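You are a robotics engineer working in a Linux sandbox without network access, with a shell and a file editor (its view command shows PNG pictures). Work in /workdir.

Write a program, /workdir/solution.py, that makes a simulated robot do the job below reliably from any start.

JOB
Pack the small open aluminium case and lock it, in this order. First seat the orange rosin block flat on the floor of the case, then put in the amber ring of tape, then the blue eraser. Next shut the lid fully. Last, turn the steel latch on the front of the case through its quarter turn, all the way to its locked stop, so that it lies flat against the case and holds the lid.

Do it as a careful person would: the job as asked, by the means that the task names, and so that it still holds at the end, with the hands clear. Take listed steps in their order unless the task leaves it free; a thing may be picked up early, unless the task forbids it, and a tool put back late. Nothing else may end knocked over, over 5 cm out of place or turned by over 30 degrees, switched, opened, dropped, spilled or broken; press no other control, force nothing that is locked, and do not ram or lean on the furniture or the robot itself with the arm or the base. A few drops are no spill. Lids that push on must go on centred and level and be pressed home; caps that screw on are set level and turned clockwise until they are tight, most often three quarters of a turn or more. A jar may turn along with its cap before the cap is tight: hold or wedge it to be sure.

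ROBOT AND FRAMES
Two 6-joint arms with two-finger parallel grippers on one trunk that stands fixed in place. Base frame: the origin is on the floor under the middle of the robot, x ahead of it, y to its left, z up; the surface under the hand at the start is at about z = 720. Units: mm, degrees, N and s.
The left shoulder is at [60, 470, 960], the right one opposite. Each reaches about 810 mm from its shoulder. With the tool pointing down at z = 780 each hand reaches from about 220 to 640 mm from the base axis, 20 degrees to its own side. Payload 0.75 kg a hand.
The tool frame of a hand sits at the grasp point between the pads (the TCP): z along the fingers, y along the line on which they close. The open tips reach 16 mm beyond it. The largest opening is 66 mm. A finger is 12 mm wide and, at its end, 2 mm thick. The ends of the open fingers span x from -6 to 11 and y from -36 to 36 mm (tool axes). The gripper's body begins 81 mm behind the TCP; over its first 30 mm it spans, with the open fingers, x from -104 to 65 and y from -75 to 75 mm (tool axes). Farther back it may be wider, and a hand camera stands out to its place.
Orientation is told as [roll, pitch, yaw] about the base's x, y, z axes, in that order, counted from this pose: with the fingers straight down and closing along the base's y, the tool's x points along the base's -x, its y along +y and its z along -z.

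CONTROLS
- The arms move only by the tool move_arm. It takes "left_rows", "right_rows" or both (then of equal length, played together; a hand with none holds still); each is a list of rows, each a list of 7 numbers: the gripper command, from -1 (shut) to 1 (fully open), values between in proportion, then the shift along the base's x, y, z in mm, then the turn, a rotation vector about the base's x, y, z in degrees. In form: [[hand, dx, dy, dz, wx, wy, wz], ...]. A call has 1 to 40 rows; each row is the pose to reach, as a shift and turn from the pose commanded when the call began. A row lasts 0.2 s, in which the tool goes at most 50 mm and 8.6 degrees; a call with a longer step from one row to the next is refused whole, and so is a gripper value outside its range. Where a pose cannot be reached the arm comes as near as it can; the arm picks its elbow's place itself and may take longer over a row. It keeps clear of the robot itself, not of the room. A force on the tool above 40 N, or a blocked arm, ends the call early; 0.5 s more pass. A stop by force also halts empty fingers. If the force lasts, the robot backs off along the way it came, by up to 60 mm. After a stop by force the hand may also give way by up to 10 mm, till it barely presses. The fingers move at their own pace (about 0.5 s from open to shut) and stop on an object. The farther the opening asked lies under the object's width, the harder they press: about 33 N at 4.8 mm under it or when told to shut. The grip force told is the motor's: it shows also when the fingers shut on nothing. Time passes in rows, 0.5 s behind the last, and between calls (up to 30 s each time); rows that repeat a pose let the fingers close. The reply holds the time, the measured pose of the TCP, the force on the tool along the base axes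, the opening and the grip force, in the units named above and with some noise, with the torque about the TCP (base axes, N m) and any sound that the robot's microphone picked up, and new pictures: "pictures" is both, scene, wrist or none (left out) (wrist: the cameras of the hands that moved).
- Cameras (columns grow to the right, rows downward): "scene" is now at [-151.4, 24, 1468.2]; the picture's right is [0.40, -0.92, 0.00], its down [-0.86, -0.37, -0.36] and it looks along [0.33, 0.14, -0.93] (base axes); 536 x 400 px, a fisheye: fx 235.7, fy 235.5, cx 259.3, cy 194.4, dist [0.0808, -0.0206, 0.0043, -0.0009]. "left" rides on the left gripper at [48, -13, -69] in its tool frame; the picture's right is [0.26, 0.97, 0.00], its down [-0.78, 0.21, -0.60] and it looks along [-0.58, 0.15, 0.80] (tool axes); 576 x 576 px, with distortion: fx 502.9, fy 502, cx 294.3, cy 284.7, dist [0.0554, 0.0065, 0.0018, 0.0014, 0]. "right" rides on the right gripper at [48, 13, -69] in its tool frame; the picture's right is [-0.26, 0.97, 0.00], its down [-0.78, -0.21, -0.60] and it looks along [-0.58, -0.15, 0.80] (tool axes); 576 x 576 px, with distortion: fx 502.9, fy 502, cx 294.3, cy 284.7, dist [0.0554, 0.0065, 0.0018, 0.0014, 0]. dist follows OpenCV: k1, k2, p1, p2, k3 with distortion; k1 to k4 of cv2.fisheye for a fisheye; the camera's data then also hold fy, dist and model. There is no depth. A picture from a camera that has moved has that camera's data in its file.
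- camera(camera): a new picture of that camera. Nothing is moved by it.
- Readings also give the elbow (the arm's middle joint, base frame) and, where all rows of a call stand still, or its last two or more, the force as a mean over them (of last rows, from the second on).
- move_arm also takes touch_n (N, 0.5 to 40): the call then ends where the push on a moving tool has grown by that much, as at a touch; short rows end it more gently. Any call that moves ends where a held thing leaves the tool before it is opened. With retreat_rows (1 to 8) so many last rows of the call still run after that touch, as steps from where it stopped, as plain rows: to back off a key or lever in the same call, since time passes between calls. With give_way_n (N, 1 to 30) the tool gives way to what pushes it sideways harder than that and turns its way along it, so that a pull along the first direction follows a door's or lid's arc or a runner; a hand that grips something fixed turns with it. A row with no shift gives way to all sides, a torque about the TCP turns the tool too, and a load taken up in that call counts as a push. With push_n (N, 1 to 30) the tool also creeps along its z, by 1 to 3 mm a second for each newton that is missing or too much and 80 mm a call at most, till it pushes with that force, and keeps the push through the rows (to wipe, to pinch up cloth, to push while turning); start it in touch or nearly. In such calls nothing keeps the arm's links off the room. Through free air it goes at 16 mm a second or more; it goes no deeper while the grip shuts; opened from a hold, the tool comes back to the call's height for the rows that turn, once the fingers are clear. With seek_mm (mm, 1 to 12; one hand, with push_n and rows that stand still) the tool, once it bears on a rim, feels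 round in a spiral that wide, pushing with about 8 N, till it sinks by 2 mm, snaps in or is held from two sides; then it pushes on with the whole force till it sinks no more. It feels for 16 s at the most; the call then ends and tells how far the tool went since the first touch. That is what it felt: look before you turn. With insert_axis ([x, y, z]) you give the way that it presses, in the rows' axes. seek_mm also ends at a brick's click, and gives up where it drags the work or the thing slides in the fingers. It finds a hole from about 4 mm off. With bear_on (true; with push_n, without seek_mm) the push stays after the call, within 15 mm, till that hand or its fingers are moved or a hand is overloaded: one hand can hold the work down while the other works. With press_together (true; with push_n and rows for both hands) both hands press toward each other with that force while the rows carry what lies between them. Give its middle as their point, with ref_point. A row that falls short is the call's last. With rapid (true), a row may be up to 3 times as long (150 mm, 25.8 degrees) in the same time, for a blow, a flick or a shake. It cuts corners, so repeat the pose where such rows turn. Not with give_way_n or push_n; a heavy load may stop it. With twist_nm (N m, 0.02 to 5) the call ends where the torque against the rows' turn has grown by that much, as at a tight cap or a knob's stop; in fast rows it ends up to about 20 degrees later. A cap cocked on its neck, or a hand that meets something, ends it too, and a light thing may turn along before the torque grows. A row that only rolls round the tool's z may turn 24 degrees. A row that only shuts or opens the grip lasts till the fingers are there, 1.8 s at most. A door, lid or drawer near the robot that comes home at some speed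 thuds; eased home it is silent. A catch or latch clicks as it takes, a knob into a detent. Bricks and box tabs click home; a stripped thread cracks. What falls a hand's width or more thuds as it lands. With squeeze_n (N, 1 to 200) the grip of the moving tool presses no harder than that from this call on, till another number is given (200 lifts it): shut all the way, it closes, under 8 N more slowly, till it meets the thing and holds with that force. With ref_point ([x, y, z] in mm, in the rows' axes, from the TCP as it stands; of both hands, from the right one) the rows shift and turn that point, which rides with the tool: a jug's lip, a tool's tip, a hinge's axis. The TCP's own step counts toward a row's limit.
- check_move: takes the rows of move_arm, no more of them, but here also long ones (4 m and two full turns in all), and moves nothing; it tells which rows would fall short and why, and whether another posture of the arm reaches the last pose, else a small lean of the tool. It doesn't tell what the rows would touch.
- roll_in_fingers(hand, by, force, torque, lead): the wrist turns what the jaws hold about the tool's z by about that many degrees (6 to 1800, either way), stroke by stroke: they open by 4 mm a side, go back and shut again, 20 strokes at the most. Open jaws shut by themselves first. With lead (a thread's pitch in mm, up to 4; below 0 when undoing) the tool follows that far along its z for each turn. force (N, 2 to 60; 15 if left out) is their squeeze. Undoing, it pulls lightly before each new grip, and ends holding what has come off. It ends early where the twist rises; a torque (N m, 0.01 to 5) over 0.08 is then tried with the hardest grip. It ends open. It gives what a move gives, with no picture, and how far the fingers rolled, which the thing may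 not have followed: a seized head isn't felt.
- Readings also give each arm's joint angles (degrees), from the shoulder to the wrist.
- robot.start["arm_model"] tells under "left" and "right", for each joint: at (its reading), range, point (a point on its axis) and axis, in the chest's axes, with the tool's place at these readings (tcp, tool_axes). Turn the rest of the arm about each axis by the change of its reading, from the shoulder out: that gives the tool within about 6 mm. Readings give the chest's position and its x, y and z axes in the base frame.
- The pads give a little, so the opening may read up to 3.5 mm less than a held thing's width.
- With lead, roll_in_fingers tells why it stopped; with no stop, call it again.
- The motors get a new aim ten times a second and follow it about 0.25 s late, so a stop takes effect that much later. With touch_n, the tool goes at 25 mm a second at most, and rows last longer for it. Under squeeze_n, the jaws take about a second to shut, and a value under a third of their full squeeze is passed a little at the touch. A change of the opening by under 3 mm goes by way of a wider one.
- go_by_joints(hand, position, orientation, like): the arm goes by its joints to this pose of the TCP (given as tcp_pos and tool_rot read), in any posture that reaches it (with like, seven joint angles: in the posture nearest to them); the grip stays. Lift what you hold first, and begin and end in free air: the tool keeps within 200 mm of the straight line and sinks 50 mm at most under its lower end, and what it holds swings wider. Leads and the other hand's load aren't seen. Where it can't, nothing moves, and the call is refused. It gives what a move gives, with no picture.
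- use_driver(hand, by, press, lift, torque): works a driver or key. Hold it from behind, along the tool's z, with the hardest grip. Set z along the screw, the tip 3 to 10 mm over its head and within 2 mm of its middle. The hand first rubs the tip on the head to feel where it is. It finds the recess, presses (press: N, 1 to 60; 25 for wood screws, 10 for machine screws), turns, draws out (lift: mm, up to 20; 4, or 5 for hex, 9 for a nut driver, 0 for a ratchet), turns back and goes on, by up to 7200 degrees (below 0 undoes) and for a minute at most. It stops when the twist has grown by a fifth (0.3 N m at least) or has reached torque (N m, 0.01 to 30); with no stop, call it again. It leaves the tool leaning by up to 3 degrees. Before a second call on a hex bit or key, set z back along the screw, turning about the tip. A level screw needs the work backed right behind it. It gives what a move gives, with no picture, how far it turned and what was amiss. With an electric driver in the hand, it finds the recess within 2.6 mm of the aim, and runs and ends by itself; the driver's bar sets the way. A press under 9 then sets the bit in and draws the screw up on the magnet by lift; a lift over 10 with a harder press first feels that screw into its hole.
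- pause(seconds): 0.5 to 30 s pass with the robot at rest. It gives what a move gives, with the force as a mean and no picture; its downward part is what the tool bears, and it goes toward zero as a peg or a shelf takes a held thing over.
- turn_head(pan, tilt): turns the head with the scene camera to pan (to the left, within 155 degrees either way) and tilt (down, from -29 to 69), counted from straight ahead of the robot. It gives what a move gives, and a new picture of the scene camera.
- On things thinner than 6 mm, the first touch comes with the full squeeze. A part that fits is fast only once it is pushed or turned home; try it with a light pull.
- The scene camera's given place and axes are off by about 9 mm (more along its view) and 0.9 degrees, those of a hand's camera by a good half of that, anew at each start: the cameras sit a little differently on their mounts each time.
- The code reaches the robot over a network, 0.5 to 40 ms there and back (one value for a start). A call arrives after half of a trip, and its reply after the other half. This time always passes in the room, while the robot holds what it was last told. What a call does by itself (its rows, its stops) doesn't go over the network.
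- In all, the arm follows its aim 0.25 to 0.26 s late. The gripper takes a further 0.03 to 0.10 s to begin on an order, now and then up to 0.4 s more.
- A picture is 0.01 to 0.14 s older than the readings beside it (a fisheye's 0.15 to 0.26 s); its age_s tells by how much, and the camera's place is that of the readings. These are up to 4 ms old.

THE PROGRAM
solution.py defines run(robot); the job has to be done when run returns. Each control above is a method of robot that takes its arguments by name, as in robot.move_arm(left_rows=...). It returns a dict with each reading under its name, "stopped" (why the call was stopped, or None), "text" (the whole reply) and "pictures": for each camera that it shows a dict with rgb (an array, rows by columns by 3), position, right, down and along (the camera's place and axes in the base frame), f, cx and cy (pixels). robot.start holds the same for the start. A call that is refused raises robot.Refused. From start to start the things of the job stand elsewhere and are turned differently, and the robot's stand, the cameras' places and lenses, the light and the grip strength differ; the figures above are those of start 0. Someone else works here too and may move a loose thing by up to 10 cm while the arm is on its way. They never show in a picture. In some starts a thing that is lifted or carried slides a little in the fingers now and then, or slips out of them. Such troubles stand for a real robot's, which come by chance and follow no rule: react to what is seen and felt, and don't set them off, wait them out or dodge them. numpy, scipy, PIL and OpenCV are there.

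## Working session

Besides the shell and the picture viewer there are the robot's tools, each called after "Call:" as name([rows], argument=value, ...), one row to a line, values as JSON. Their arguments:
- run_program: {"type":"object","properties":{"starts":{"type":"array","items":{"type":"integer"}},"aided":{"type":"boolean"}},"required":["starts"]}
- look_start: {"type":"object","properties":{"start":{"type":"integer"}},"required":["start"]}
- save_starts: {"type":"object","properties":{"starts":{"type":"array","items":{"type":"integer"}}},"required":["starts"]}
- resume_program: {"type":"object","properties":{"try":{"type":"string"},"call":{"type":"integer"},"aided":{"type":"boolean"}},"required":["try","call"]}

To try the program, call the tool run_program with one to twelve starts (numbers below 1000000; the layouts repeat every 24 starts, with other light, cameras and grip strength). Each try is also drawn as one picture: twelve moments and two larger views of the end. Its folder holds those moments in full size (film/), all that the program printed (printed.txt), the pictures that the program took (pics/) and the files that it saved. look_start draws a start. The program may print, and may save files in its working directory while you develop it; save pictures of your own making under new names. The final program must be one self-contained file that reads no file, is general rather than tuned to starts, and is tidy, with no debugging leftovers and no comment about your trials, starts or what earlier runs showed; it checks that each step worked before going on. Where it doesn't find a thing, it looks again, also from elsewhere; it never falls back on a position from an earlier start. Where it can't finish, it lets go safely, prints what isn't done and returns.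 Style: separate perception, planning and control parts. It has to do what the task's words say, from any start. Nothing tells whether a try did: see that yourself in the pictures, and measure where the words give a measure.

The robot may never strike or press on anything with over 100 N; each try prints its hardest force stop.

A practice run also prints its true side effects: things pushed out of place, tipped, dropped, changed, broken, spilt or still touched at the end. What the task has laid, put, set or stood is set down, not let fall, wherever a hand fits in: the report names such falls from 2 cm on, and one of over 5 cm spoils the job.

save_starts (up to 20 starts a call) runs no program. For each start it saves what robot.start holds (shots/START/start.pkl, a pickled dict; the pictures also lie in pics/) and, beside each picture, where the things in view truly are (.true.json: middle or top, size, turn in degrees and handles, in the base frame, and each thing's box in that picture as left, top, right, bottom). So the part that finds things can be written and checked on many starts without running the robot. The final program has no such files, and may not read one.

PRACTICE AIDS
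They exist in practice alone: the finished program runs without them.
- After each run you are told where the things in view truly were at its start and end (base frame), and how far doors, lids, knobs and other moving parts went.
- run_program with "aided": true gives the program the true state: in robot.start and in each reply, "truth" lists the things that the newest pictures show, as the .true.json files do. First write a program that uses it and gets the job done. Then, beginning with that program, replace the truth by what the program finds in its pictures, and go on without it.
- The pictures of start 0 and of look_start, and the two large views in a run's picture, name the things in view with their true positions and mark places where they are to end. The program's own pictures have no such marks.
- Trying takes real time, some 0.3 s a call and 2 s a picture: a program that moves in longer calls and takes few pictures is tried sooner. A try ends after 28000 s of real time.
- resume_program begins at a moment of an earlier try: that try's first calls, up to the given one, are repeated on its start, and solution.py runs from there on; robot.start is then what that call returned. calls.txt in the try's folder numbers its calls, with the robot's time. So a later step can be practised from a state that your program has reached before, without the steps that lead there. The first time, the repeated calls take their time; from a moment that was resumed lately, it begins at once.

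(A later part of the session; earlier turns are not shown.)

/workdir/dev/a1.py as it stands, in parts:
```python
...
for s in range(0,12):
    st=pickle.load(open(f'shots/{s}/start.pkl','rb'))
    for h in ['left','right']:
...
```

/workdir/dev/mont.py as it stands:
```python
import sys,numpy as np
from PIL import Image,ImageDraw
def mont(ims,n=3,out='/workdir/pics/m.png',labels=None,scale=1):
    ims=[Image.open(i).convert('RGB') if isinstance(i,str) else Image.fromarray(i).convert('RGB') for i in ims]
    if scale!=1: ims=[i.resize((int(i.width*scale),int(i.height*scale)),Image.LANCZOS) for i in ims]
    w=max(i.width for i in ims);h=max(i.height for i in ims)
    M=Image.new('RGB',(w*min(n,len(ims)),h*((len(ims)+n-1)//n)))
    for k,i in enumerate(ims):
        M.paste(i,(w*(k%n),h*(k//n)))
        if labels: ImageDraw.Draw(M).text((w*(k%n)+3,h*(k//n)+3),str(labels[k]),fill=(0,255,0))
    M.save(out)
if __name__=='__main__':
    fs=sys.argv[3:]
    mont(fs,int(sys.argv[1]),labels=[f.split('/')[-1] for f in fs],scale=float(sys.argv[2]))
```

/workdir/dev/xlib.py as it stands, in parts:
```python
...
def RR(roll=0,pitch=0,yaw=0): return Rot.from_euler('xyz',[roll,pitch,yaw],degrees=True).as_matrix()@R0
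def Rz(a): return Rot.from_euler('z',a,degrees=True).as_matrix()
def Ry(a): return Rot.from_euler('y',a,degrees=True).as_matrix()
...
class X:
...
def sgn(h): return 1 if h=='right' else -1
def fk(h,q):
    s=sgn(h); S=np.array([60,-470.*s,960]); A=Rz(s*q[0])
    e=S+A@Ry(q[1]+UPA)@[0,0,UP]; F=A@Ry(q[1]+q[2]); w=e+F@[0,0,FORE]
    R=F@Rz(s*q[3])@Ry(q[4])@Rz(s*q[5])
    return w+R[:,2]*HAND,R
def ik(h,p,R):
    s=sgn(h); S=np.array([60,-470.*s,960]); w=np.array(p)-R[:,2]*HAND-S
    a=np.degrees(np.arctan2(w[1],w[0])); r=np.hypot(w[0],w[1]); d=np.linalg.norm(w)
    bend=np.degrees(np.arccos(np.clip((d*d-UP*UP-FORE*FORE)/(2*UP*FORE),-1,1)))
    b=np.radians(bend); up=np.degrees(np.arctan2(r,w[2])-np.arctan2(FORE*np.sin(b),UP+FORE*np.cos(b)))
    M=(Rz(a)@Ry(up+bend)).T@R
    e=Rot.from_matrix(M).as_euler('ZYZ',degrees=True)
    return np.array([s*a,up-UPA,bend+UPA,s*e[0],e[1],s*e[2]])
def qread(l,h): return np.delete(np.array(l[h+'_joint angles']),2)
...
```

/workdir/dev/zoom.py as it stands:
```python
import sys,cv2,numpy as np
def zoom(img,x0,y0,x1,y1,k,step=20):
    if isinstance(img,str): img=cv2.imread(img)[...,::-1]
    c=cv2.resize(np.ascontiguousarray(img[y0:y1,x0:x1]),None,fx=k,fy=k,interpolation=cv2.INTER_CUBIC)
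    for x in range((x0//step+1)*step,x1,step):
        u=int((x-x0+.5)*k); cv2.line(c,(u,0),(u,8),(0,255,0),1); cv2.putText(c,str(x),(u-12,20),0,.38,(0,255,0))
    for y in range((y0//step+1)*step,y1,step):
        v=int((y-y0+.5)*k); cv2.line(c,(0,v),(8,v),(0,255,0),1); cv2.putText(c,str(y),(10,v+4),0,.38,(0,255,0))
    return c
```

Call:
run_program(starts=[1,7,9,13], aided=true)

```text
start 1: the program ran to its end; ended at 61 s after 34 calls; force stops 0; side effects: none; picture: runs/006_start1/film.png
truly, at the start (base frame, mm): rosin block middle [375.0, -84.0, 728.0], turned 167.0 degrees; parts case top [470.0, 0.0, 723.0], turned -90.0 degrees; amber tape roll middle [390.0, 49.0, 726.0], turned -16.0 degrees; blue eraser middle [397.0, 167.0, 724.0], turned 9.0 degrees; parts case lid middle [537.0, 0.0, 805.0], turned to 100.0 degrees (shut 0.0, open 100.0); parts case latch middle [415.0, 0.0, 743.0], turned to 80.0 degrees (shut 0.0, open 80.0); parts case handle middle [554.0, 0.0, 817.0], turned to 0.0 degrees (shut 0.0, open 178.0); aluminium parts case middle [470.0, 0.0, 745.0], turned -90.0 degrees; navy curtain middle [574.0, -482.0, 1033.0], its own corners [[554.0, -649.0, 153.0], [583.0, -308.0, 154.0], [587.0, -305.0, 1910.0], [569.0, -650.0, 1910.0]], 2% lying open; alcohol bottle cap middle [719.0, -152.0, 822.0], turned 72.0 degrees
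truly, at the end (base frame, mm): rosin block middle [375.0, -84.0, 728.0], turned 167.0 degrees; amber tape roll middle [390.0, 49.0, 726.0], turned -16.0 degrees; blue eraser middle [397.0, 167.0, 724.0], turned 9.0 degrees; parts case lid middle [537.0, 0.0, 805.0], turned to 100.0 degrees (shut 0.0, open 100.0); repair book cover middle [595.0, 338.0, 734.0], turned to -0.0 degrees (shut 0.0, open 180.0); aluminium parts case middle [470.0, 0.0, 745.0], turned -90.0 degrees; repair book middle [595.0, 338.0, 727.0], turned 86.0 degrees; steel parts dish middle [540.0, 455.0, 728.0], turned 90.0 degrees; glass screen guard middle [602.0, 171.0, 720.0], turned 142.0 degrees; navy curtain middle [574.0, -482.0, 1033.0], its own corners [[554.0, -649.0, 153.0], [583.0, -308.0, 154.0], [587.0, -305.0, 1910.0], [569.0, -650.0, 1910.0]], 2% lying open; toothpick pot cap middle [709.0, -226.0, 784.0], turned 90.0 degrees; toothpick middle [700.0, -229.0, 753.0], turned 90.0 degrees; toothpick middle [704.0, -222.0, 753.0], turned 90.0 degrees; toothpick middle [706.0, -230.0, 753.0], turned 90.0 degrees; toothpick middle [705.0, -215.0, 753.0], turned 90.0 degrees; white wiping rag middle [693.0, 213.0, 724.0], its own corners [[693.0, 114.0, 721.0], [629.0, 206.0, 721.0], [696.0, 307.0, 721.0], [631.0, 221.0, 723.0]], 58% lying open
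truly, parts that move: parts case lid turns from 0 (shut) to 100 (open) degrees: 100 at the start, 100 to 100 on the way, 100 at the end; parts case latch turns from 0 (shut) to 80 (open) degrees: 80 at the start, 80 to 80 on the way, 80 at the end; parts case handle turns from 0 (shut) to 178 (open) degrees: 0 at the start, 0 to 0 on the way, 0 at the end; repair book cover turns from 0 (shut) to 180 (open) degrees: -0 at the start, -0 to -0 on the way, -0 at the end; nipper handle turns from 0 (shut) to 28 (open) degrees: -0 at the start, -0 to -0 on the way, -0 at the end; lamp lower arm turns from -15 (shut) to 35 (open) degrees: -0 at the start, -0 to -0 on the way, -0 at the end

start 7: the program ran to its end; ended at 61 s after 34 calls; force stops 0; side effects: none; picture: runs/006_start7/film.png
truly, at the start (base frame, mm): rosin block middle [294.0, -47.0, 728.0], turned 19.0 degrees; parts case top [470.0, 0.0, 723.0], turned -90.0 degrees; amber tape roll middle [341.0, 90.0, 726.0], turned -122.0 degrees; blue eraser middle [336.0, 177.0, 724.0], turned -9.0 degrees; parts case lid middle [537.0, 0.0, 805.0], turned to 100.0 degrees (shut 0.0, open 100.0); parts case latch middle [415.0, 0.0, 743.0], turned to 80.0 degrees (shut 0.0, open 80.0); aluminium parts case middle [470.0, 0.0, 745.0], turned -90.0 degrees; navy curtain middle [574.0, -482.0, 1033.0], its own corners [[554.0, -649.0, 153.0], [583.0, -308.0, 154.0], [587.0, -305.0, 1910.0], [569.0, -650.0, 1910.0]], 2% lying open; glass screen guard middle [602.0, 171.0, 720.0], turned 142.0 degrees; alcohol bottle cap middle [719.0, -152.0, 822.0], turned 72.0 degrees
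truly, at the end (base frame, mm): rosin block middle [294.0, -47.0, 728.0], turned 19.0 degrees; parts case top [470.0, 0.0, 723.0], turned -90.0 degrees; amber tape roll middle [341.0, 90.0, 726.0], turned -122.0 degrees; blue eraser middle [336.0, 177.0, 724.0], turned -9.0 degrees; parts case lid middle [537.0, 0.0, 805.0], turned to 100.0 degrees (shut 0.0, open 100.0); repair book cover middle [595.0, 338.0, 734.0], turned to -0.0 degrees (shut 0.0, open 180.0); repair book middle [595.0, 338.0, 727.0], turned 86.0 degrees; steel parts dish middle [540.0, 455.0, 728.0], turned 90.0 degrees; aluminium parts case middle [470.0, 0.0, 745.0], turned -90.0 degrees; glass screen guard middle [602.0, 171.0, 720.0], turned 142.0 degrees; navy curtain middle [574.0, -482.0, 1033.0], its own corners [[554.0, -649.0, 153.0], [583.0, -308.0, 154.0], [587.0, -305.0, 1910.0], [569.0, -650.0, 1910.0]], 2% lying open; toothpick pot cap middle [709.0, -226.0, 784.0], turned 90.0 degrees; toothpick middle [700.0, -229.0, 753.0], turned 90.0 degrees; white wiping rag middle [693.0, 213.0, 724.0], its own corners [[693.0, 114.0, 721.0], [629.0, 206.0, 721.0], [696.0, 307.0, 721.0], [631.0, 221.0, 723.0]], 58% lying open; toothpick middle [704.0, -222.0, 753.0], turned 90.0 degrees; toothpick middle [706.0, -230.0, 753.0], turned 90.0 degrees
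truly, parts that move: parts case lid turns from 0 (shut) to 100 (open) degrees: 100 at the start, 100 to 100 on the way, 100 at the end; parts case latch turns from 0 (shut) to 80 (open) degrees: 80 at the start, 80 to 80 on the way, 80 at the end; repair book cover turns from 0 (shut) to 180 (open) degrees: -0 at the start, -0 to -0 on the way, -0 at the end; parts case handle turns from 0 (shut) to 178 (open) degrees: 0 at the start, 0 to 0 on the way, 0 at the end; nipper handle turns from 0 (shut) to 28 (open) degrees: -0 at the start, -0 to -0 on the way, -0 at the end; lamp lower arm turns from -15 (shut) to 35 (open) degrees: -0 at the start, -0 to -0 on the way, -0 at the end

start 9: the program ran to its end; ended at 62 s after 35 calls; force stops 0; side effects: none; picture: runs/006_start9/film.png
truly, at the start (base frame, mm): rosin block middle [362.0, -163.0, 728.0], turned 14.0 degrees; parts case top [420.0, 50.0, 723.0], turned -90.0 degrees; amber tape roll middle [278.0, 56.0, 726.0], turned 127.0 degrees; blue eraser middle [286.0, 246.0, 724.0], turned -90.0 degrees; parts case lid middle [487.0, 50.0, 805.0], turned to 100.0 degrees (shut 0.0, open 100.0); parts case latch middle [365.0, 50.0, 743.0], turned to 80.0 degrees (shut 0.0, open 80.0); parts case handle middle [504.0, 50.0, 817.0], turned to 0.0 degrees (shut 0.0, open 178.0); aluminium parts case middle [420.0, 50.0, 745.0], turned -90.0 degrees; sealed cleaner tin middle [629.0, 123.0, 788.0], turned 83.0 degrees; glass screen guard middle [552.0, 221.0, 720.0], turned 142.0 degrees; navy curtain middle [524.0, -432.0, 1033.0], its own corners [[504.0, -599.0, 153.0], [533.0, -258.0, 154.0], [537.0, -255.0, 1910.0], [519.0, -600.0, 1910.0]], 2% lying open; phone display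 middle [677.0, 117.0, 792.0], turned 173.0 degrees; lamp lower arm middle [739.0, 258.0, 942.0], turned to -0.0 degrees (shut -15.0, open 35.0)
truly, at the end (base frame, mm): rosin block middle [362.0, -163.0, 728.0], turned 14.0 degrees; parts case top [420.0, 50.0, 723.0], turned -90.0 degrees; amber tape roll middle [278.0, 56.0, 726.0], turned 127.0 degrees; blue eraser middle [286.0, 246.0, 724.0], turned -90.0 degrees; parts case lid middle [487.0, 50.0, 805.0], turned to 100.0 degrees (shut 0.0, open 100.0); aluminium parts case middle [420.0, 50.0, 745.0], turned -90.0 degrees; navy curtain middle [524.0, -432.0, 1033.0], its own corners [[504.0, -599.0, 153.0], [533.0, -258.0, 154.0], [537.0, -255.0, 1910.0], [519.0, -600.0, 1910.0]], 2% lying open; glass screen guard middle [552.0, 221.0, 720.0], turned 142.0 degrees; repair book cover middle [545.0, 388.0, 734.0], turned to -0.0 degrees (shut 0.0, open 180.0); repair book middle [545.0, 388.0, 727.0], turned 86.0 degrees; steel parts dish middle [490.0, 505.0, 728.0], turned 90.0 degrees; sealed cleaner tin middle [629.0, 123.0, 788.0], turned 83.0 degrees; toothpick pot cap middle [659.0, -176.0, 784.0], turned 90.0 degrees; toothpick middle [650.0, -179.0, 753.0], turned 90.0 degrees; white wiping rag middle [643.0, 263.0, 724.0], its own corners [[643.0, 164.0, 721.0], [579.0, 256.0, 721.0], [646.0, 357.0, 721.0], [581.0, 271.0, 723.0]], 58% lying open; toothpick middle [654.0, -172.0, 753.0], turned 90.0 degrees
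truly, parts that move: parts case lid turns from 0 (shut) to 100 (open) degrees: 100 at the start, 100 to 100 on the way, 100 at the end; parts case latch turns from 0 (shut) to 80 (open) degrees: 80 at the start, 80 to 80 on the way, 80 at the end; parts case handle turns from 0 (shut) to 178 (open) degrees: 0 at the start, 0 to 0 on the way, 0 at the end; lamp lower arm turns from -15 (shut) to 35 (open) degrees: -0 at the start, -0 to -0 on the way, -0 at the end; repair book cover turns from 0 (shut) to 180 (open) degrees: -0 at the start, -0 to -0 on the way, -0 at the end; nipper handle turns from 0 (shut) to 28 (open) degrees: -0 at the start, -0 to -0 on the way, -0 at the end

start 13: the program ran to its end; ended at 61 s after 34 calls; force stops 0; side effects: none; picture: runs/006_start13/film.png
truly, at the start (base frame, mm): rosin block middle [388.0, -53.0, 728.0], turned 174.0 degrees; amber tape roll middle [332.0, 82.0, 726.0], turned -9.0 degrees; blue eraser middle [389.0, 172.0, 724.0], turned -129.0 degrees; parts case lid middle [537.0, 0.0, 805.0], turned to 100.0 degrees (shut 0.0, open 100.0); aluminium parts case middle [470.0, 0.0, 745.0], turned -90.0 degrees; navy curtain middle [574.0, -482.0, 1033.0], its own corners [[554.0, -649.0, 153.0], [583.0, -308.0, 154.0], [587.0, -305.0, 1910.0], [569.0, -650.0, 1910.0]], 2% lying open; alcohol bottle cap middle [719.0, -152.0, 822.0], turned 72.0 degrees; toothpick pot cap middle [709.0, -226.0, 784.0], turned 90.0 degrees; toothpick middle [700.0, -229.0, 753.0], turned 90.0 degrees; toothpick middle [704.0, -222.0, 753.0], turned 90.0 degrees; toothpick middle [705.0, -215.0, 753.0], turned 90.0 degrees; glass screen guard middle [602.0, 171.0, 720.0], turned 142.0 degrees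; toothpick pot middle [709.0, -226.0, 752.0], turned 90.0 degrees; toothpick middle [714.0, -236.0, 753.0], turned 90.0 degrees; toothpick middle [718.0, -219.0, 753.0], turned 90.0 degrees; alcohol bottle middle [719.0, -152.0, 766.0], turned 72.0 degrees
truly, at the end (base frame, mm): rosin block middle [388.0, -53.0, 728.0], turned 174.0 degrees; parts case top [470.0, 0.0, 723.0], turned -90.0 degrees; amber tape roll middle [332.0, 82.0, 726.0], turned -9.0 degrees; blue eraser middle [389.0, 172.0, 724.0], turned -129.0 degrees; parts case lid middle [537.0, 0.0, 805.0], turned to 100.0 degrees (shut 0.0, open 100.0); repair book cover middle [595.0, 338.0, 734.0], turned to -0.0 degrees (shut 0.0, open 180.0); aluminium parts case middle [470.0, 0.0, 745.0], turned -90.0 degrees; repair book middle [595.0, 338.0, 727.0], turned 86.0 degrees; steel parts dish middle [540.0, 455.0, 728.0], turned 90.0 degrees; glass screen guard middle [602.0, 171.0, 720.0], turned 142.0 degrees; navy curtain middle [574.0, -482.0, 1033.0], its own corners [[554.0, -649.0, 153.0], [583.0, -308.0, 154.0], [587.0, -305.0, 1910.0], [569.0, -650.0, 1910.0]], 2% lying open; toothpick pot cap middle [709.0, -226.0, 784.0], turned 90.0 degrees; toothpick middle [700.0, -229.0, 753.0], turned 90.0 degrees; toothpick middle [704.0, -222.0, 753.0], turned 90.0 degrees; toothpick middle [706.0, -230.0, 753.0], turned 90.0 degrees; toothpick middle [705.0, -215.0, 753.0], turned 90.0 degrees
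truly, parts that move: parts case lid turns from 0 (shut) to 100 (open) degrees: 100 at the start, 100 to 100 on the way, 100 at the end; repair book cover turns from 0 (shut) to 180 (open) degrees: -0 at the start, -0 to -0 on the way, -0 at the end; parts case latch turns from 0 (shut) to 80 (open) degrees: 80 at the start, 80 to 80 on the way, 80 at the end; parts case handle turns from 0 (shut) to 178 (open) degrees: 0 at the start, 0 to 0 on the way, 0 at the end; nipper handle turns from 0 (shut) to 28 (open) degrees: -0 at the start, -0 to -0 on the way, -0 at the end; lamp lower arm turns from -15 (shut) to 35 (open) degrees: -0 at the start, -0 to -0 on the way, -0 at the end
```

```bash
cd /workdir; cat > dev/a6.py <<'E'
import sys; sys.path.insert(0,'dev')
from xlib import *
from mont import mont
np.set_printoptions(precision=2,suppress=True,linewidth=150)
ims=[]
for D in sys.argv[1:]:
    log=pickle.load(open(D+'/log.pkl','rb'))
    for h in('left','right'):
        L=np.array([l['qc'][h]-ik(h,l[h+'_tcp_pos'],RR(*l[h+'_tool_rot'])) for t,l in log if t=='fr0'])
        for k in range(3): print(D[-4:],h[0],'band',abs(L[2*k]-L[2*k+1])/2,'bias',(L[2*k]+L[2*k+1])/2)
    if len(ims)<20: ims+=[p['rgb'] for t,l in log if t not in('start','head','park') for p in l.get('pictures',{}).values()]
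mont(ims[:30],6,scale=.5)
E
python3 dev/a6.py $(ls -d runs/*|tail -4)
```

```text
art1 l band [0.03 1.04 0.74 0.18 0.56 0.08] bias [ 0.09  1.1  -0.94 -0.58 -0.2   0.5 ]
art1 l band [0.01 0.84 0.19 0.21 0.08 0.02] bias [-0.59  0.25 -1.36  0.58  0.62 -0.74]
art1 l band [0.28 0.95 0.36 0.21 0.42 0.34] bias [-0.01  0.02 -1.15 -0.4   0.38  0.12]
art1 r band [0.13 0.88 0.4  0.25 0.06 0.  ] bias [-0.05  0.68 -0.22 -0.37 -0.52  0.14]
art1 r band [0.03 1.04 0.35 0.18 0.05 0.04] bias [ 0.1   0.63 -1.25  0.43  0.43  0.  ]
art1 r band [0.02 1.04 0.23 0.21 0.19 0.02] bias [ 0.14 -0.07 -0.66 -0.38  0.23  0.31]
rt13 l band [0.09 0.94 0.49 0.15 0.3  0.12] bias [ 0.14  0.6  -0.41 -0.2  -0.38  0.24]
rt13 l band [0.08 1.15 0.54 0.27 0.22 0.1 ] bias [ 0.    0.34 -1.18  0.54  0.35 -0.22]
rt13 l band [0.11 1.09 0.48 0.12 0.15 0.15] bias [ 0.03  0.07 -1.44  0.01  0.91 -0.07]
rt13 r band [0.18 0.89 0.53 0.01 0.24 0.24] bias [-0.    0.86 -0.31  0.02 -0.37 -0.06]
rt13 r band [0.24 1.02 0.53 0.07 0.33 0.35] bias [-0.21  0.3  -0.92  1.03  0.07 -0.91]
rt13 r band [0.15 1.05 0.27 0.25 0.2  0.19] bias [-0.1   0.06 -1.31  0.17  0.73 -0.11]
art7 l band [0.11 0.74 0.32 0.12 0.15 0.1 ] bias [ 0.11  0.76 -0.75 -0.42  0.04  0.28]
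art7 l band [0.19 1.01 0.29 0.01 0.23 0.29] bias [-0.01  0.46 -1.48  0.54  0.77 -0.23]
art7 l band [0.11 1.2  0.33 0.11 0.21 0.05] bias [ 0.18  0.05 -1.66 -0.32  0.94  0.43]
art7 r band [0.15 0.74 0.42 0.08 0.29 0.31] bias [-0.08  0.63 -0.42 -0.05 -0.17 -0.06]
art7 r band [0.15 1.05 0.53 0.05 0.33 0.13] bias [ 0.06  0.29 -1.19  0.45  0.53 -0.01]
art7 r band [0.11 1.16 0.45 0.17 0.26 0.13] bias [ 0.04 -0.2  -1.08 -0.05  0.6   0.17]
art9 l band [0.02 0.74 0.46 0.02 0.44 0.04] bias [ 0.22  0.86 -0.75 -0.17 -0.05  0.36]
art9 l band [0.09 0.93 0.42 0.17 0.28 0.08] bias [-0.01  0.31 -1.41  0.78  0.73 -0.54]
art9 l band [0.12 1.2  0.38 0.33 0.17 0.02] bias [ 0.09  0.23 -1.71 -0.13  0.87  0.  ]
art9 r band [0.25 0.76 0.38 0.08 0.15 0.2 ] bias [ 0.32  0.76 -0.51 -0.45 -0.38  0.46]
art9 r band [0.21 1.22 0.47 0.02 0.27 0.38] bias [-0.23  0.67 -1.45  0.27  0.5  -0.22]
art9 r band [0.13 1.04 0.22 0.37 0.14 0.06] bias [ 0.12  0.31 -2.04 -0.41  1.05  0.2 ]
```

View /workdir/pics/m.png

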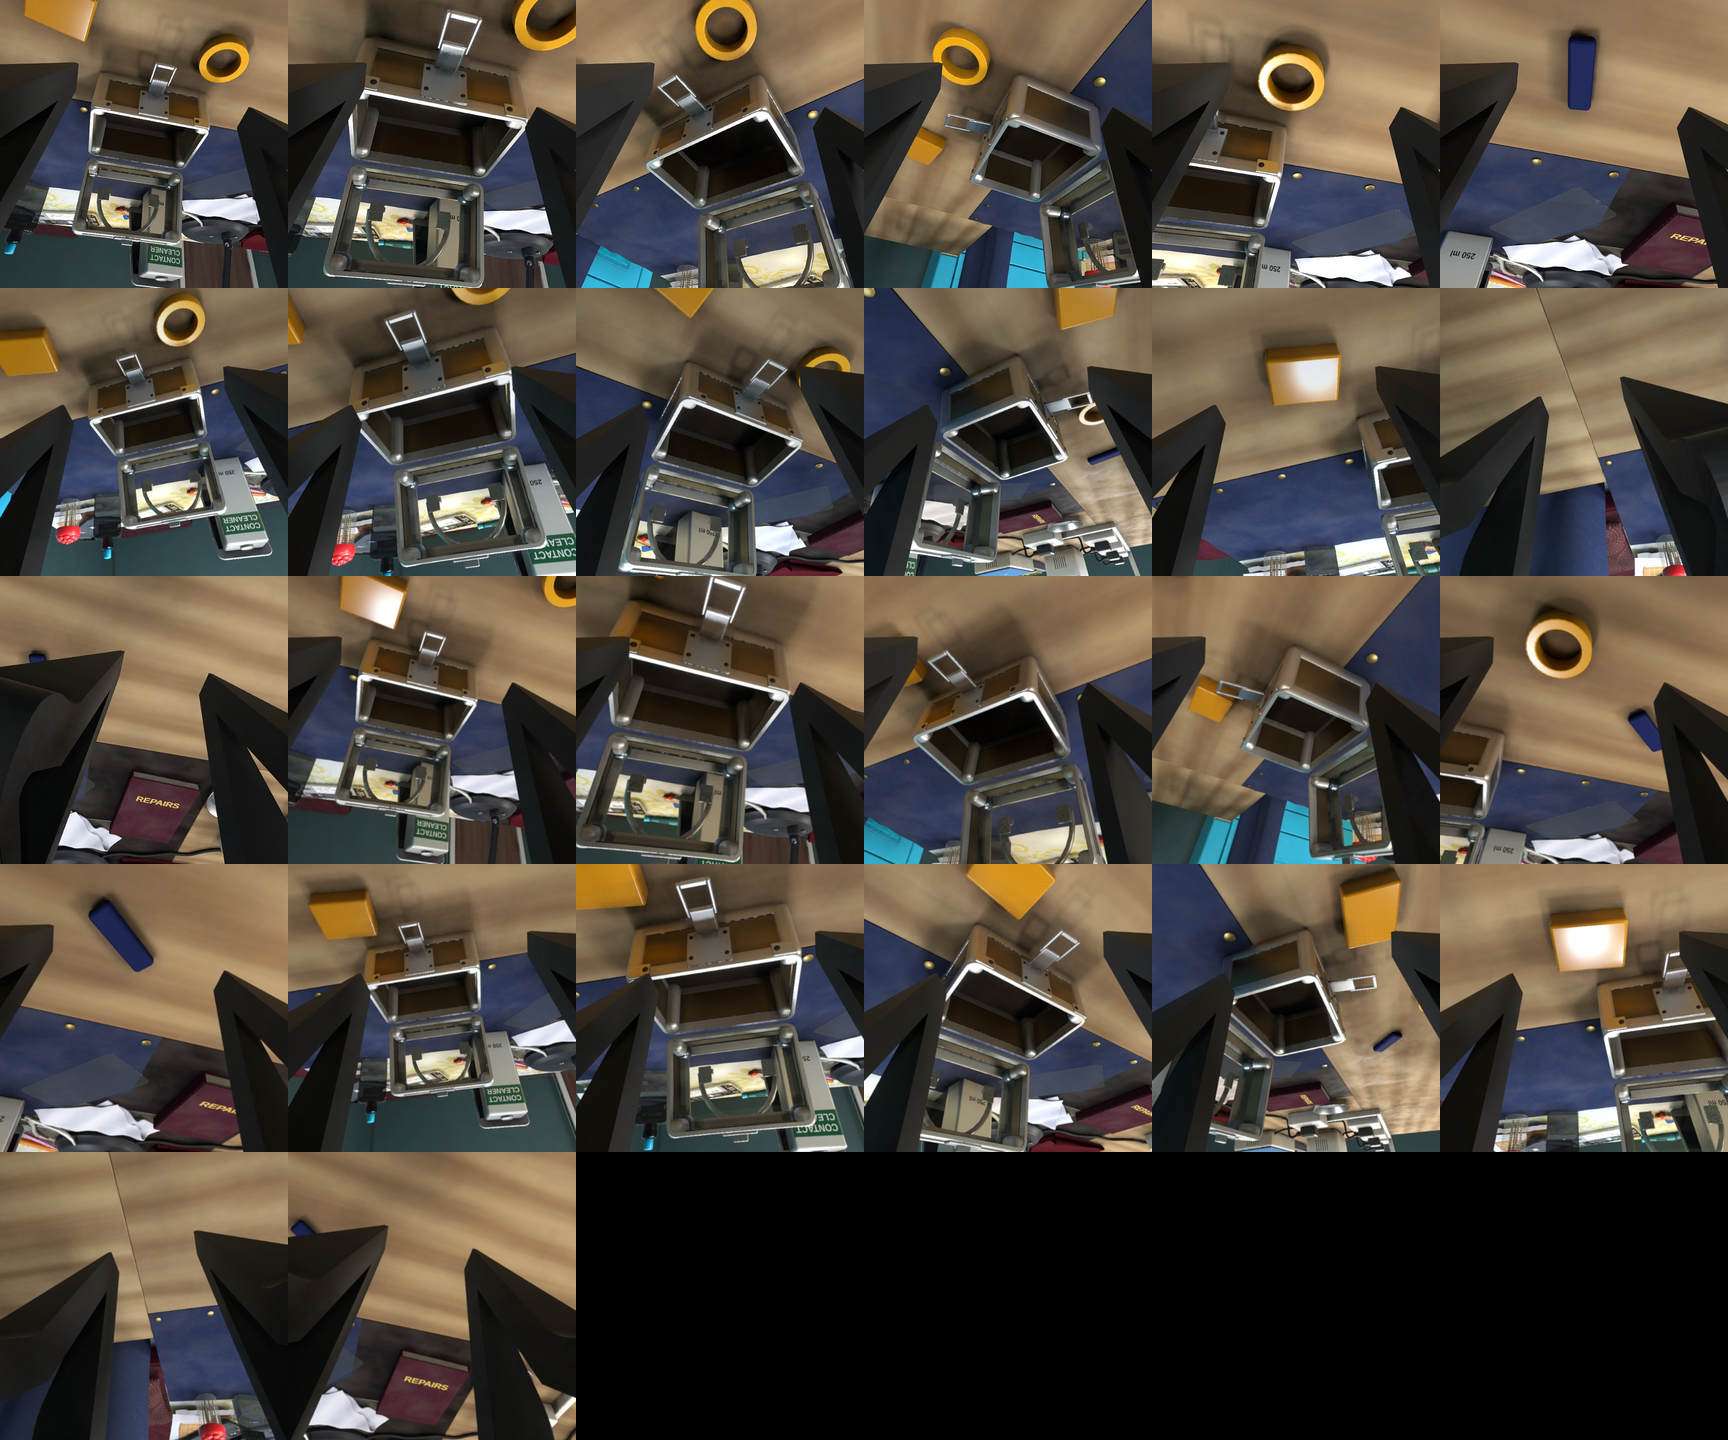

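```bash
cd /workdir; cat > dev/a7.py <<'E'
import sys,glob; sys.path.insert(0,'dev')
from xlib import *
from scipy.optimize import least_squares
np.set_printoptions(precision=2,suppress=True,linewidth=150)
def feats(h,q):
    s=sgn(h); F=Ry(q[1]+q[2]); A=F@Rz(s*q[3]); R=A@Ry(q[4])@Rz(s*q[5]); z=R[:,2]
    m=np.cross(z,[0,0,-1])
    return np.sin(np.radians(q[1]+UPA)),F[0,2],m[1],s*m@F[:,2],m@A[:,1]
def lag(h,q,sg,k):
    u,f,h2,h4,h5=feats(h,q)
    g=np.array([0,k[0]*u+k[1]*f+k[2]*h2,k[3]*f+k[4]*h2,k[5]*h4,k[6]*h5,0])
    return g+sg*(k[7:13]+k[13]*abs(g))
data=[]
for D in sorted(glob.glob('runs/006*')):
    log=pickle.load(open(D+'/log.pkl','rb'))
    for h in('left','right'):
        Q=lambda l: ik(h,l[h+'_tcp_pos'],fk(h,qread(l,h))[1])
        l0=log[0][1]; q0=Q(l0); prev=q0; seq=[]; sg=np.zeros(6)
        for t,l in log[1:]:
            if h in l.get('qc',{}) and t!='head':
                q=Q(l); ok=(abs(q-prev)[:3]>.5).all(); sg=np.where(abs(q-prev)>.4,np.sign(q-prev),sg); prev=q
                if ok: seq.append((q,sg,fk(h,l['qc'][h])))
        data.append((h,seq))
def res(k,show=False):
    r=[]
    for h,seq in data:
        E=[]
        for q,sg,(p,R) in seq:
            p2,R2=fk(h,q+lag(h,q,sg,k)); E.append(np.r_[p2-p,4*Rot.from_matrix(R.T@R2).as_rotvec(degrees=True)])
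        E=np.array(E); 
        if show: print(h,len(E),E.mean(0),E.std(0))
        r.append((E-E.mean(0)).ravel())
    return np.concatenate(r)
s=least_squares(res,np.ones(14)*.2); print(s.x); res(s.x,True)
E
python3 dev/a7.py
```

```text
[-1.06 -0.76 -0.01 -0.34 -0.06 -0.09  0.15  0.13  0.29  0.25  0.13  0.21  0.15  0.63]
left 20 [-1.68  0.33  7.97  4.03 -1.91  0.37] [1.61 1.02 1.06 0.55 0.54 0.51]
right 20 [ 0.31  0.21  9.46 -3.78 -2.71 -0.34] [1.12 1.04 1.31 0.49 0.47 0.6 ]
left 19 [-0.15  0.45  7.31  3.04 -2.97 -0.07] [0.46 0.68 0.82 0.48 0.7  0.47]
right 20 [ 0.66  0.21  8.5  -2.8  -3.65 -0.22] [0.41 0.6  0.73 0.56 0.58 0.62]
left 20 [-0.62  0.67  7.13  3.82 -2.51  0.12] [0.46 0.37 0.44 0.62 0.41 0.37]
right 19 [ 0.31 -0.18  7.44 -3.12 -2.73 -0.18] [0.56 0.54 0.62 0.53 0.57 0.68]
left 22 [-0.2   0.8   7.2   3.62 -2.77  0.17] [0.83 0.85 0.8  0.64 0.46 0.45]
right 19 [-0.97 -0.76  7.82 -4.01 -2.11 -0.05] [0.73 0.81 0.91 0.43 0.48 0.44]
```

```bash
cd /workdir; cat > dev/a8.py <<'E'
import sys,glob; sys.path.insert(0,'dev')
from xlib import *
from zoom import zoom; from mont import mont
log=pickle.load(open('runs/006_start7/log.pkl','rb'))
ims=[]
for t,l in log:
    if t in('park','f33'):
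        im=(255*(l['pictures']['right']['rgb']/255.)**.6).astype('u1'); ims.append(zoom(im,0,60,576,576,1.5,40))
mont(ims,2)
E
python3 dev/a8.py
```

```text
(no output)
```

View /workdir/pics/m.png

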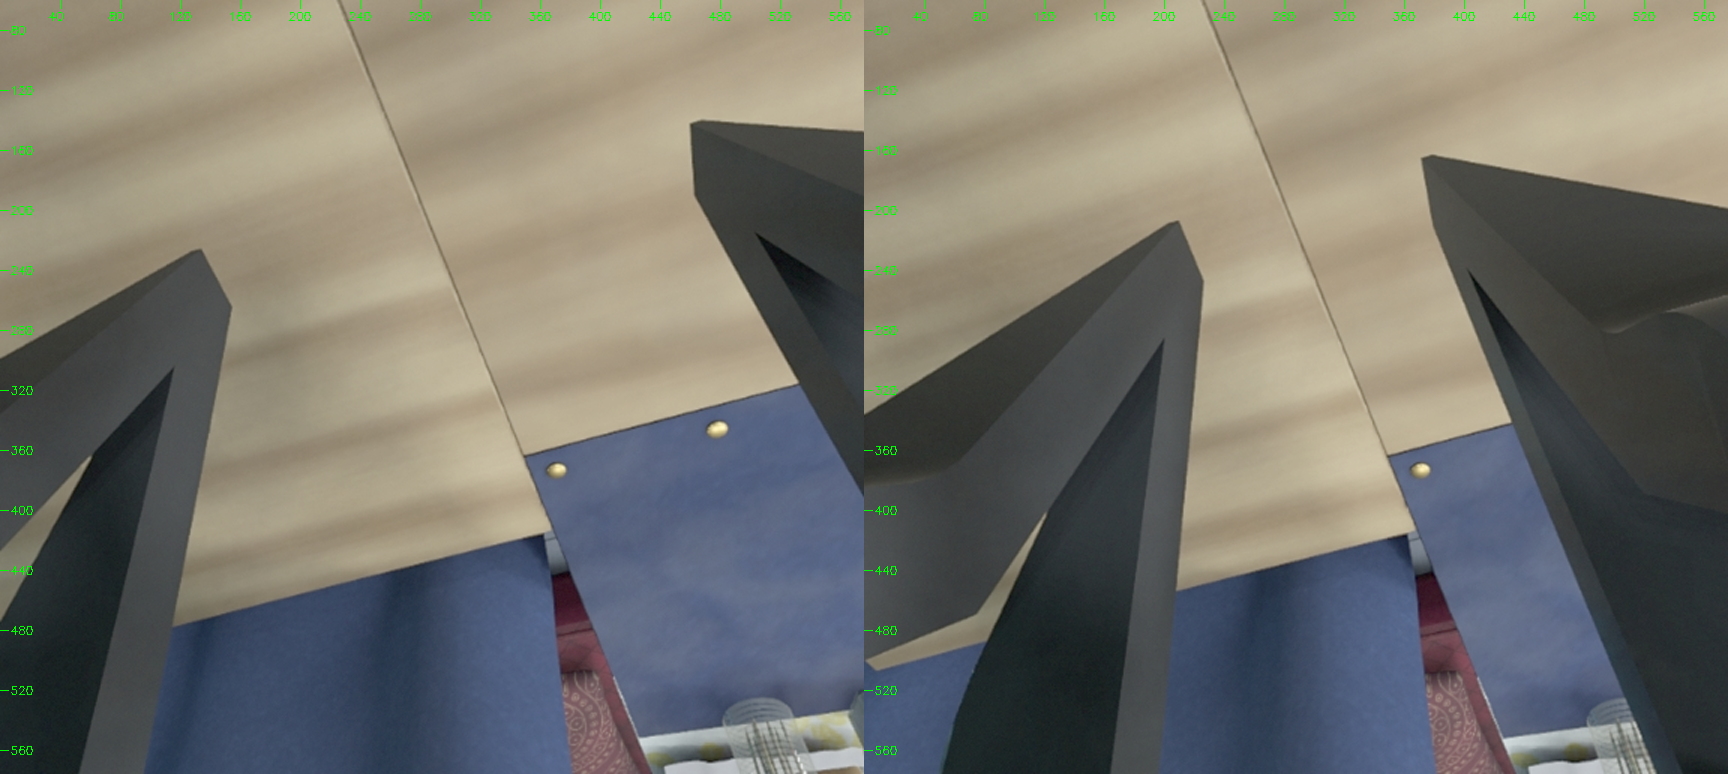

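```bash
mkdir -p /workdir/src; cd /workdir; cat > src/a_geometry.py <<'E'
"""Packs the rosin, the tape and the eraser into the aluminium case, shuts it and locks it.

Parts: geometry, perception, planning, control, job.  Units are mm, degrees and N.
"""
import itertools
from dataclasses import dataclass, replace

import cv2
import numpy as np
from scipy.optimize import least_squares
from scipy.spatial.transform import Rotation

# ======================================================================================
# Geometry: frames, the arms' kinematics and the shapes of the things
# ======================================================================================

HANDS = ("left", "right")
SIDE = {"left": 1.0, "right": -1.0}
TABLE_Z = 720.0
UP = np.array([0.0, 0.0, 1.0])
POINTING_DOWN = np.diag([-1.0, 1.0, -1.0])
TIP = np.array([2.5, 0.0, 16.0])  # middle between the finger ends, in the tool frame
FULL_OPENING = 66.0

UPPER_ARM, UPPER_ARM_CRANK, FOREARM, WRIST_TO_TCP = 305.94, 11.31, 300.0, 199.8


def rot_x(angle):
    c, s = np.cos(np.radians(angle)), np.sin(np.radians(angle))
    return np.array([[1, 0, 0], [0, c, -s], [0, s, c]])


def rot_y(angle):
    c, s = np.cos(np.radians(angle)), np.sin(np.radians(angle))
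    return np.array([[c, 0, s], [0, 1, 0], [-s, 0, c]])


def rot_z(angle):
    c, s = np.cos(np.radians(angle)), np.sin(np.radians(angle))
    return np.array([[c, -s, 0], [s, c, 0], [0, 0, 1]])


def rot_vec(vector):
    return cv2.Rodrigues(np.radians(np.asarray(vector, float)))[0]


def turn_of(matrix):
    return Rotation.from_matrix(matrix).as_rotvec(degrees=True)


def norm(vectors):
    return np.linalg.norm(vectors, axis=-1)


def unit(vectors):
    vectors = np.asarray(vectors, float)
    return vectors / np.maximum(norm(vectors), 1e-9)[..., None]


def wrap(angle, period=360.0):
    return (angle + period / 2) % period - period / 2


class Pose:
    """A rigid frame: origin p, axes in the columns of R.  Calling it maps points out of it."""

    def __init__(self, p=(0, 0, 0), R=None):
        self.p = np.array(p, float)
        self.R = np.eye(3) if R is None else np.array(R, float)

    def __call__(self, points):
        return np.asarray(points, float) @ self.R.T + self.p

    def __matmul__(self, other):
        return Pose(self(other.p), self.R @ other.R)

    def inverse(self):
        return Pose(-self.p @ self.R, self.R.T)

    def local(self, points):
        return (np.asarray(points, float) - self.p) @ self.R

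    def shifted(self, shift):
        return Pose(self.p + shift, self.R)

    def nudged(self, change):
        """Shifted by change[:3] and turned about its origin by the rotation vector change[3:]."""
        return Pose(self.p + change[:3], rot_vec(change[3:6]) @ self.R)

    @property
    def yaw(self):
        return np.degrees(np.arctan2(self.R[1, 0] - self.R[0, 1], self.R[0, 0] + self.R[1, 1]))

    @property
    def tilt(self):
        return np.degrees(np.arccos(np.clip(self.R[2, 2], -1, 1)))


def tool_at(tip, R):
    """The tool pose with the axes R whose finger ends are at tip."""
    return Pose(np.asarray(tip, float) - R @ TIP, R)


def shoulder(hand):
    return np.array([60.0, 470.0 * SIDE[hand], 960.0])


def forward(hand, q):
    """The tool pose for six joint angles."""
    s = -SIDE[hand]
    waist = rot_z(s * q[0])
    forearm = waist @ rot_y(q[1] + q[2])
    R = forearm @ rot_z(s * q[3]) @ rot_y(q[4]) @ rot_z(s * q[5])
    elbow = shoulder(hand) + waist @ rot_y(q[1] + UPPER_ARM_CRANK)[:, 2] * UPPER_ARM
    return Pose(elbow + forearm[:, 2] * FOREARM + R[:, 2] * WRIST_TO_TCP, R)


def inverse(hand, tool):
    """Joint angles for a tool pose, elbow up.  Out of reach, the elbow comes out straight."""
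    s = -SIDE[hand]
    wrist = tool.p - tool.R[:, 2] * WRIST_TO_TCP - shoulder(hand)
    waist = np.degrees(np.arctan2(wrist[1], wrist[0]))
    cos_bend = (wrist @ wrist - UPPER_ARM ** 2 - FOREARM ** 2) / (2 * UPPER_ARM * FOREARM)
    bend = np.arccos(np.clip(cos_bend, -1, 1))
    upper = np.degrees(np.arctan2(norm(wrist[:2]), wrist[2])
                       - np.arctan2(FOREARM * np.sin(bend), UPPER_ARM + FOREARM * np.cos(bend)))
    bend = np.degrees(bend)
    M = (rot_z(waist) @ rot_y(upper + bend)).T @ tool.R
    roll, pitch, spin = np.degrees([np.arctan2(M[1, 2], M[0, 2]),
                                    np.arccos(np.clip(M[2, 2], -1, 1)),
                                    np.arctan2(M[2, 1], -M[2, 0])])
    return np.array([s * waist, upper - UPPER_ARM_CRANK, bend + UPPER_ARM_CRANK,
                     s * roll, pitch, s * spin])
E
cat > src/b_view.py <<'E'


# ======================================================================================
# Perception
# ======================================================================================

def sample(image, pixels):
    """Bilinear values of an image at pixels of shape (rows, columns, 2)."""
    return cv2.remap(image, pixels.astype(np.float32), None, cv2.INTER_LINEAR,
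                     borderMode=cv2.BORDER_REPLICATE)


def camera_pose(picture):
    axes = np.array([picture["right"], picture["down"], picture["along"]], float).T
    return Pose(picture["position"], Rotation.from_matrix(axes).as_matrix())


def nominal_mount(hand):
    """Where a hand's camera is meant to sit, in the tool frame."""
    s = SIDE[hand]
    right = unit([0.256 * s, 0.9667, 0.0])
    down = unit(np.cross([-0.5768, 0.1527 * s, 0.8025], right))
    return Pose([48.0, -12.7 * s, -69.0], np.array([right, down, np.cross(right, down)]).T)


class HandView:
    """An undistorted picture of a hand camera, with the tool pose that was read for it."""

    def __init__(self, hand, picture, opening, mount_shift):
        self.focal = np.array([picture["f"], picture["fy"]])
        self.centre = np.array([picture["cx"], picture["cy"]])
        matrix = np.array([[self.focal[0], 0, self.centre[0]],
                           [0, self.focal[1], self.centre[1]], [0, 0, 1]])
        self.size = np.array(picture["rgb"].shape[1::-1])
        source, _ = cv2.initUndistortRectifyMap(matrix, np.array(picture["dist"], float), None,
                                                matrix, tuple(self.size), cv2.CV_32FC2)
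        self.rgb = sample(np.asarray(picture["rgb"], np.float32), source)
        self.valid = ((source > 1) & (source < self.size - 2)).all(axis=2)
        self.log = np.log(cv2.GaussianBlur(self.rgb, (0, 0), 0.7) + 25.0)
        self.hand, self.opening = hand, opening
        self.tool = camera_pose(picture) @ nominal_mount(hand).inverse()
        self.mount = nominal_mount(hand).shifted(mount_shift)

    def project(self, points):
        """Pixels of points that are given in the tool frame."""
        seen = self.mount.local(points)
        return seen[..., :2] / np.maximum(seen[..., 2:], 1.0) * self.focal + self.centre

    def ray(self, pixel):
        """Direction through a pixel, in the tool frame."""
        return self.mount.R @ unit(np.append((np.asarray(pixel) - self.centre) / self.focal, 1.0))

    def within(self, mask, pixels):
        index = np.clip(np.rint(pixels).astype(int), 0, self.size - 1)
        return mask[index[..., 1], index[..., 0]] & (np.abs(index - pixels) < 1).all(axis=-1)


class Edges:
    """Points along straight model edges.  Each edge is (start, end, bright): bright is a
    direction toward the side that looks brighter, or None where either side may."""

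    def __init__(self, segments, spacing):
        rows = []
        for index, (start, end, bright) in enumerate(segments):
            start, end = np.array(start, float), np.array(end, float)
            count = max(3, int(norm(end - start) / spacing))
            rows += [(start + (end - start) * (i + 0.5) / count, unit(end - start),
                      np.zeros(3) if bright is None else bright, index) for i in range(count)]
        self.points, self.along, self.bright, self.segment = map(np.array, zip(*rows))

    def seen(self, view, pose):
        """Pixels and normals (toward the bright side) of the model at a pose in the tool frame."""
        pixels = view.project(pose(self.points))
        along = unit(view.project(pose(self.points + self.along)) - pixels)
        normals = along[:, ::-1] * [1, -1]
        to_bright = view.project(pose(self.points + self.bright)) - pixels
        return pixels, normals * np.where((normals * to_bright).sum(1) < 0, -1, 1)[:, None]

    def contrast(self, step):
        """Edge strength from colour steps of shape (points, any, 3)."""
        signed = self.bright.any(axis=1)[:, None]
        return np.where(signed, step.mean(axis=-1), np.sqrt((step ** 2).mean(axis=-1)))


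def search_edges(view, edges, poses, usable, reach, stride):
    """Slides the model over the picture, for each of the poses; returns the best matches."""
    shifts = np.arange(-reach, reach + 1, stride)
    shifts = np.stack(np.meshgrid(shifts, shifts), -1).reshape(-1, 2)
    soft = cv2.GaussianBlur(view.log, (0, 0), 0.4 * stride)
    matches = []
    for pose in poses:
        pixels, normals = edges.seen(view, pose)
        at, across = pixels[:, None] + shifts, 0.8 * stride * normals[:, None]
        strength = edges.contrast(sample(soft, at + across) - sample(soft, at - across))
        score = (np.tanh(strength / 0.5) * view.within(usable, at)).mean(axis=0)
        middle = pose(edges.points.mean(axis=0))
        distance = norm(middle - view.mount.p)
        target = view.mount.p + distance * view.ray(view.project(middle) + shifts[score.argmax()])
        matches.append((score.max(), pose.shifted(target - middle)))
    return [pose for _, pose in sorted(matches, key=lambda match: -match[0])]


def snap_edges(view, edges, pose, usable, reach):
    """For each model point the best picture edge along its normal: pixel, normal, weight."""
    pixels, normals = edges.seen(view, pose)
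    steps = np.arange(-reach - 1.5, reach + 1.6, 0.5)
    profile = sample(view.log, pixels[:, None] + normals[:, None] * steps[:, None])
    strength, steps = edges.contrast(profile[:, 4:] - profile[:, :-4]), steps[2:-2]
    before, here, after = strength[:, :-2], strength[:, 1:-1], strength[:, 2:]
    peaks = np.where((here >= before) & (here >= after), np.maximum(here, 0), 0)
    rows, best = np.arange(len(pixels)), (peaks / (1 + (steps[1:-1] / reach) ** 2)).argmax(axis=1)
    before, here, after = before[rows, best], here[rows, best], after[rows, best]
    finer = np.clip(0.25 * (after - before) / np.maximum(2 * here - before - after, 1e-6), -1, 1)
    found = pixels + normals * (steps[best + 1] + finer)[:, None]
    weight = np.clip((peaks[rows, best] - 0.03) / 0.15, 0, 1)
    return found, normals, weight * (view.within(usable, pixels) & view.within(usable, found))


def fit_edges(view, edges, pose, usable, prior, reaches=(7, 5, 3, 2)):
    """Refines a pose on the picture's edges; prior(pose) gives further residuals.
    Returns the pose and, per point, how well it lies on an edge (0 to 1)."""
    for reach in reaches:
        found, normals, weight = snap_edges(view, edges, pose, usable, reach)

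        def misses(candidate):
            return ((view.project(candidate(edges.points)) - found) * normals).sum(axis=1)

        def residuals(change):
            candidate = pose.nudged(change)
            miss = misses(candidate)
            softened = miss / (1 + (miss / (0.3 * reach)) ** 2) ** 0.35
            return np.concatenate([0.4 * np.sqrt(weight) * softened, prior(candidate)])

        pose = pose.nudged(least_squares(residuals, np.zeros(6), max_nfev=15).x)
    return pose, weight * np.exp(-0.5 * (misses(pose) / 0.9) ** 2)
E
cat > dev/common.py <<'E'
import sys,glob,pickle,json; sys.path.insert(0,'/workdir/dev')
from mont import mont; from zoom import zoom
exec(''.join(open(f).read() for f in sorted(glob.glob('/workdir/src/*.py'))))
np.set_printoptions(precision=2,suppress=True,linewidth=170)
def dots(im,pts,c=(0,255,0),r=1):
    for p in np.reshape(pts,(-1,2)): cv2.circle(im,(int(round(p[0]*8)),int(round(p[1]*8))),int(r*8),c,-1,cv2.LINE_AA,3)
    return im
E
cat > dev/f1.py <<'E'
from common import *
V=[]
for s in range(28):
    l=pickle.load(open(f'shots/{s}/start.pkl','rb'))
    for h in HANDS: V.append(((s,h),HandView(h,l['pictures'][h],l[h+'_width'],0)))
for D in glob.glob('runs/006*'):
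    for t,l in pickle.load(open(D+'/log.pkl','rb')):
        if t in('park','f33'):
            for h in HANDS: V.append(((int(D.split('start')[1]),h),HandView(h,l['pictures'][h],l[h+'_width'],0)))
def model(k,w):
    seg=[]
    for s in(1,-1):
        P=lambda x,y,z: np.array([x,s*(w/2+y),z])
        A=P(2.5+k[0],k[1],16+k[7]);B=P(2.5-k[0],k[1]+k[8],16-k[7]);O=P(2.5+k[0],k[1]+k[2],16+k[7])
        seg+=[(O+np.array([k[3],s*k[4],-1])*.5,O+np.array([k[3],s*k[4],-1])*14.5,[1,0,0]),(A*.9+B*.1,A*.5+B*.5,[0,-s,0]),(A*.5+B*.5,A*.1+B*.9,[0,-s,0]),(B+np.array([-k[5],s*k[6],-1]),B+np.array([-k[5],s*k[6],-1])*22,[0,-s,0])]
    e=Edges(seg,1e9); return e
k=np.array([4.7,0,1.,.28,.5,.37,.08,0,0])
prior=lambda p: turn_of(p.R)/.05
for it in range(3):
    obs=[]
    for key,v in V:
        e=model(k,v.opening); a=v.mount.R[:,2]
        p=search_edges(v,e,[Pose(a*d) for d in range(-12,13,2)],v.valid,56,4)[0]
        p,g=fit_edges(v,e,p,v.valid,prior,(8,6,4))
        obs.append((key,v,p,snap_edges(v,e,p,v.valid,6 if it==0 else 3),g.mean()))
    keys=sorted({o[0] for o in obs}); x0=np.zeros((len(keys),6))
    for o in obs: x0[keys.index(o[0]),:3]=o[2].p
    def res(x):
        kk=x[:9];X=x[9:].reshape(-1,6);r=[X[:,3:].ravel()/.5,X[:,:3].ravel()/30];E={w:model(kk,w) for w in {o[1].opening for o in obs}}
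        for key,v,p,(f,n,w),_ in obs:
            r.append(w*((v.project(Pose().nudged(X[keys.index(key)])(E[v.opening].points))-f)*n).sum(1))
        return np.concatenate(r)
    s=least_squares(res,np.r_[k,x0.ravel()],loss='soft_l1',f_scale=.5,max_nfev=12);k=s.x[:9];X=s.x[9:].reshape(-1,6)
    print(k.round(3).tolist(),np.median(abs(s.fun)),X.mean(0),X.std(0),np.sort([o[4] for o in obs])[:6])
print(abs(X).max(0))
E
PYTHONPATH=dev python3 dev/f1.py
```

```text
Traceback (most recent call last):
  File "/workdir/dev/f1.py", line 1, in <module>
    from common import *
  File "/workdir/dev/common.py", line 2, in <module>
    from mont import mont; from zoom import zoom
                           ^^^^^^^^^^^^^^^^^^^^^
  File "/workdir/dev/zoom.py", line 1, in <module>
    import sys,cv2,numpy as np
ModuleNotFoundError: No module named 'cv2'
```

```bash
cd /workdir; time python3 dev/f1.py
```

```text
[5.042, 0.043, 1.278, 0.181, 0.529, 0.351, 0.099, 0.145, -0.122] 0.1474516721094208 [ 0.04 -0.48  2.89 -0.01  0.01  0.04] [4.36 4.03 5.73 0.09 0.02 0.18] [0.31 0.33 0.33 0.35 0.36 0.36]
[4.896, 0.154, 1.544, 0.207, 0.419, 0.353, 0.097, 0.165, -0.171] 0.10811836739422603 [ 0.4  -0.69  2.03  0.01 -0.    0.06] [4.26 4.09 5.69 0.25 0.1  0.24] [0.32 0.32 0.33 0.4  0.41 0.41]
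[4.878, 0.154, 1.611, 0.205, 0.426, 0.356, 0.098, 0.137, -0.16] 0.1039409069133011 [ 0.65 -0.71  1.99  0.02  0.    0.05] [4.07 4.08 5.61 0.24 0.09 0.21] [0.27 0.33 0.35 0.36 0.37 0.39]
[10.24 14.07 17.92  0.61  0.29  0.8 ]
real	1m27.985s
user	1m30.371s
sys	0m1.308s
```

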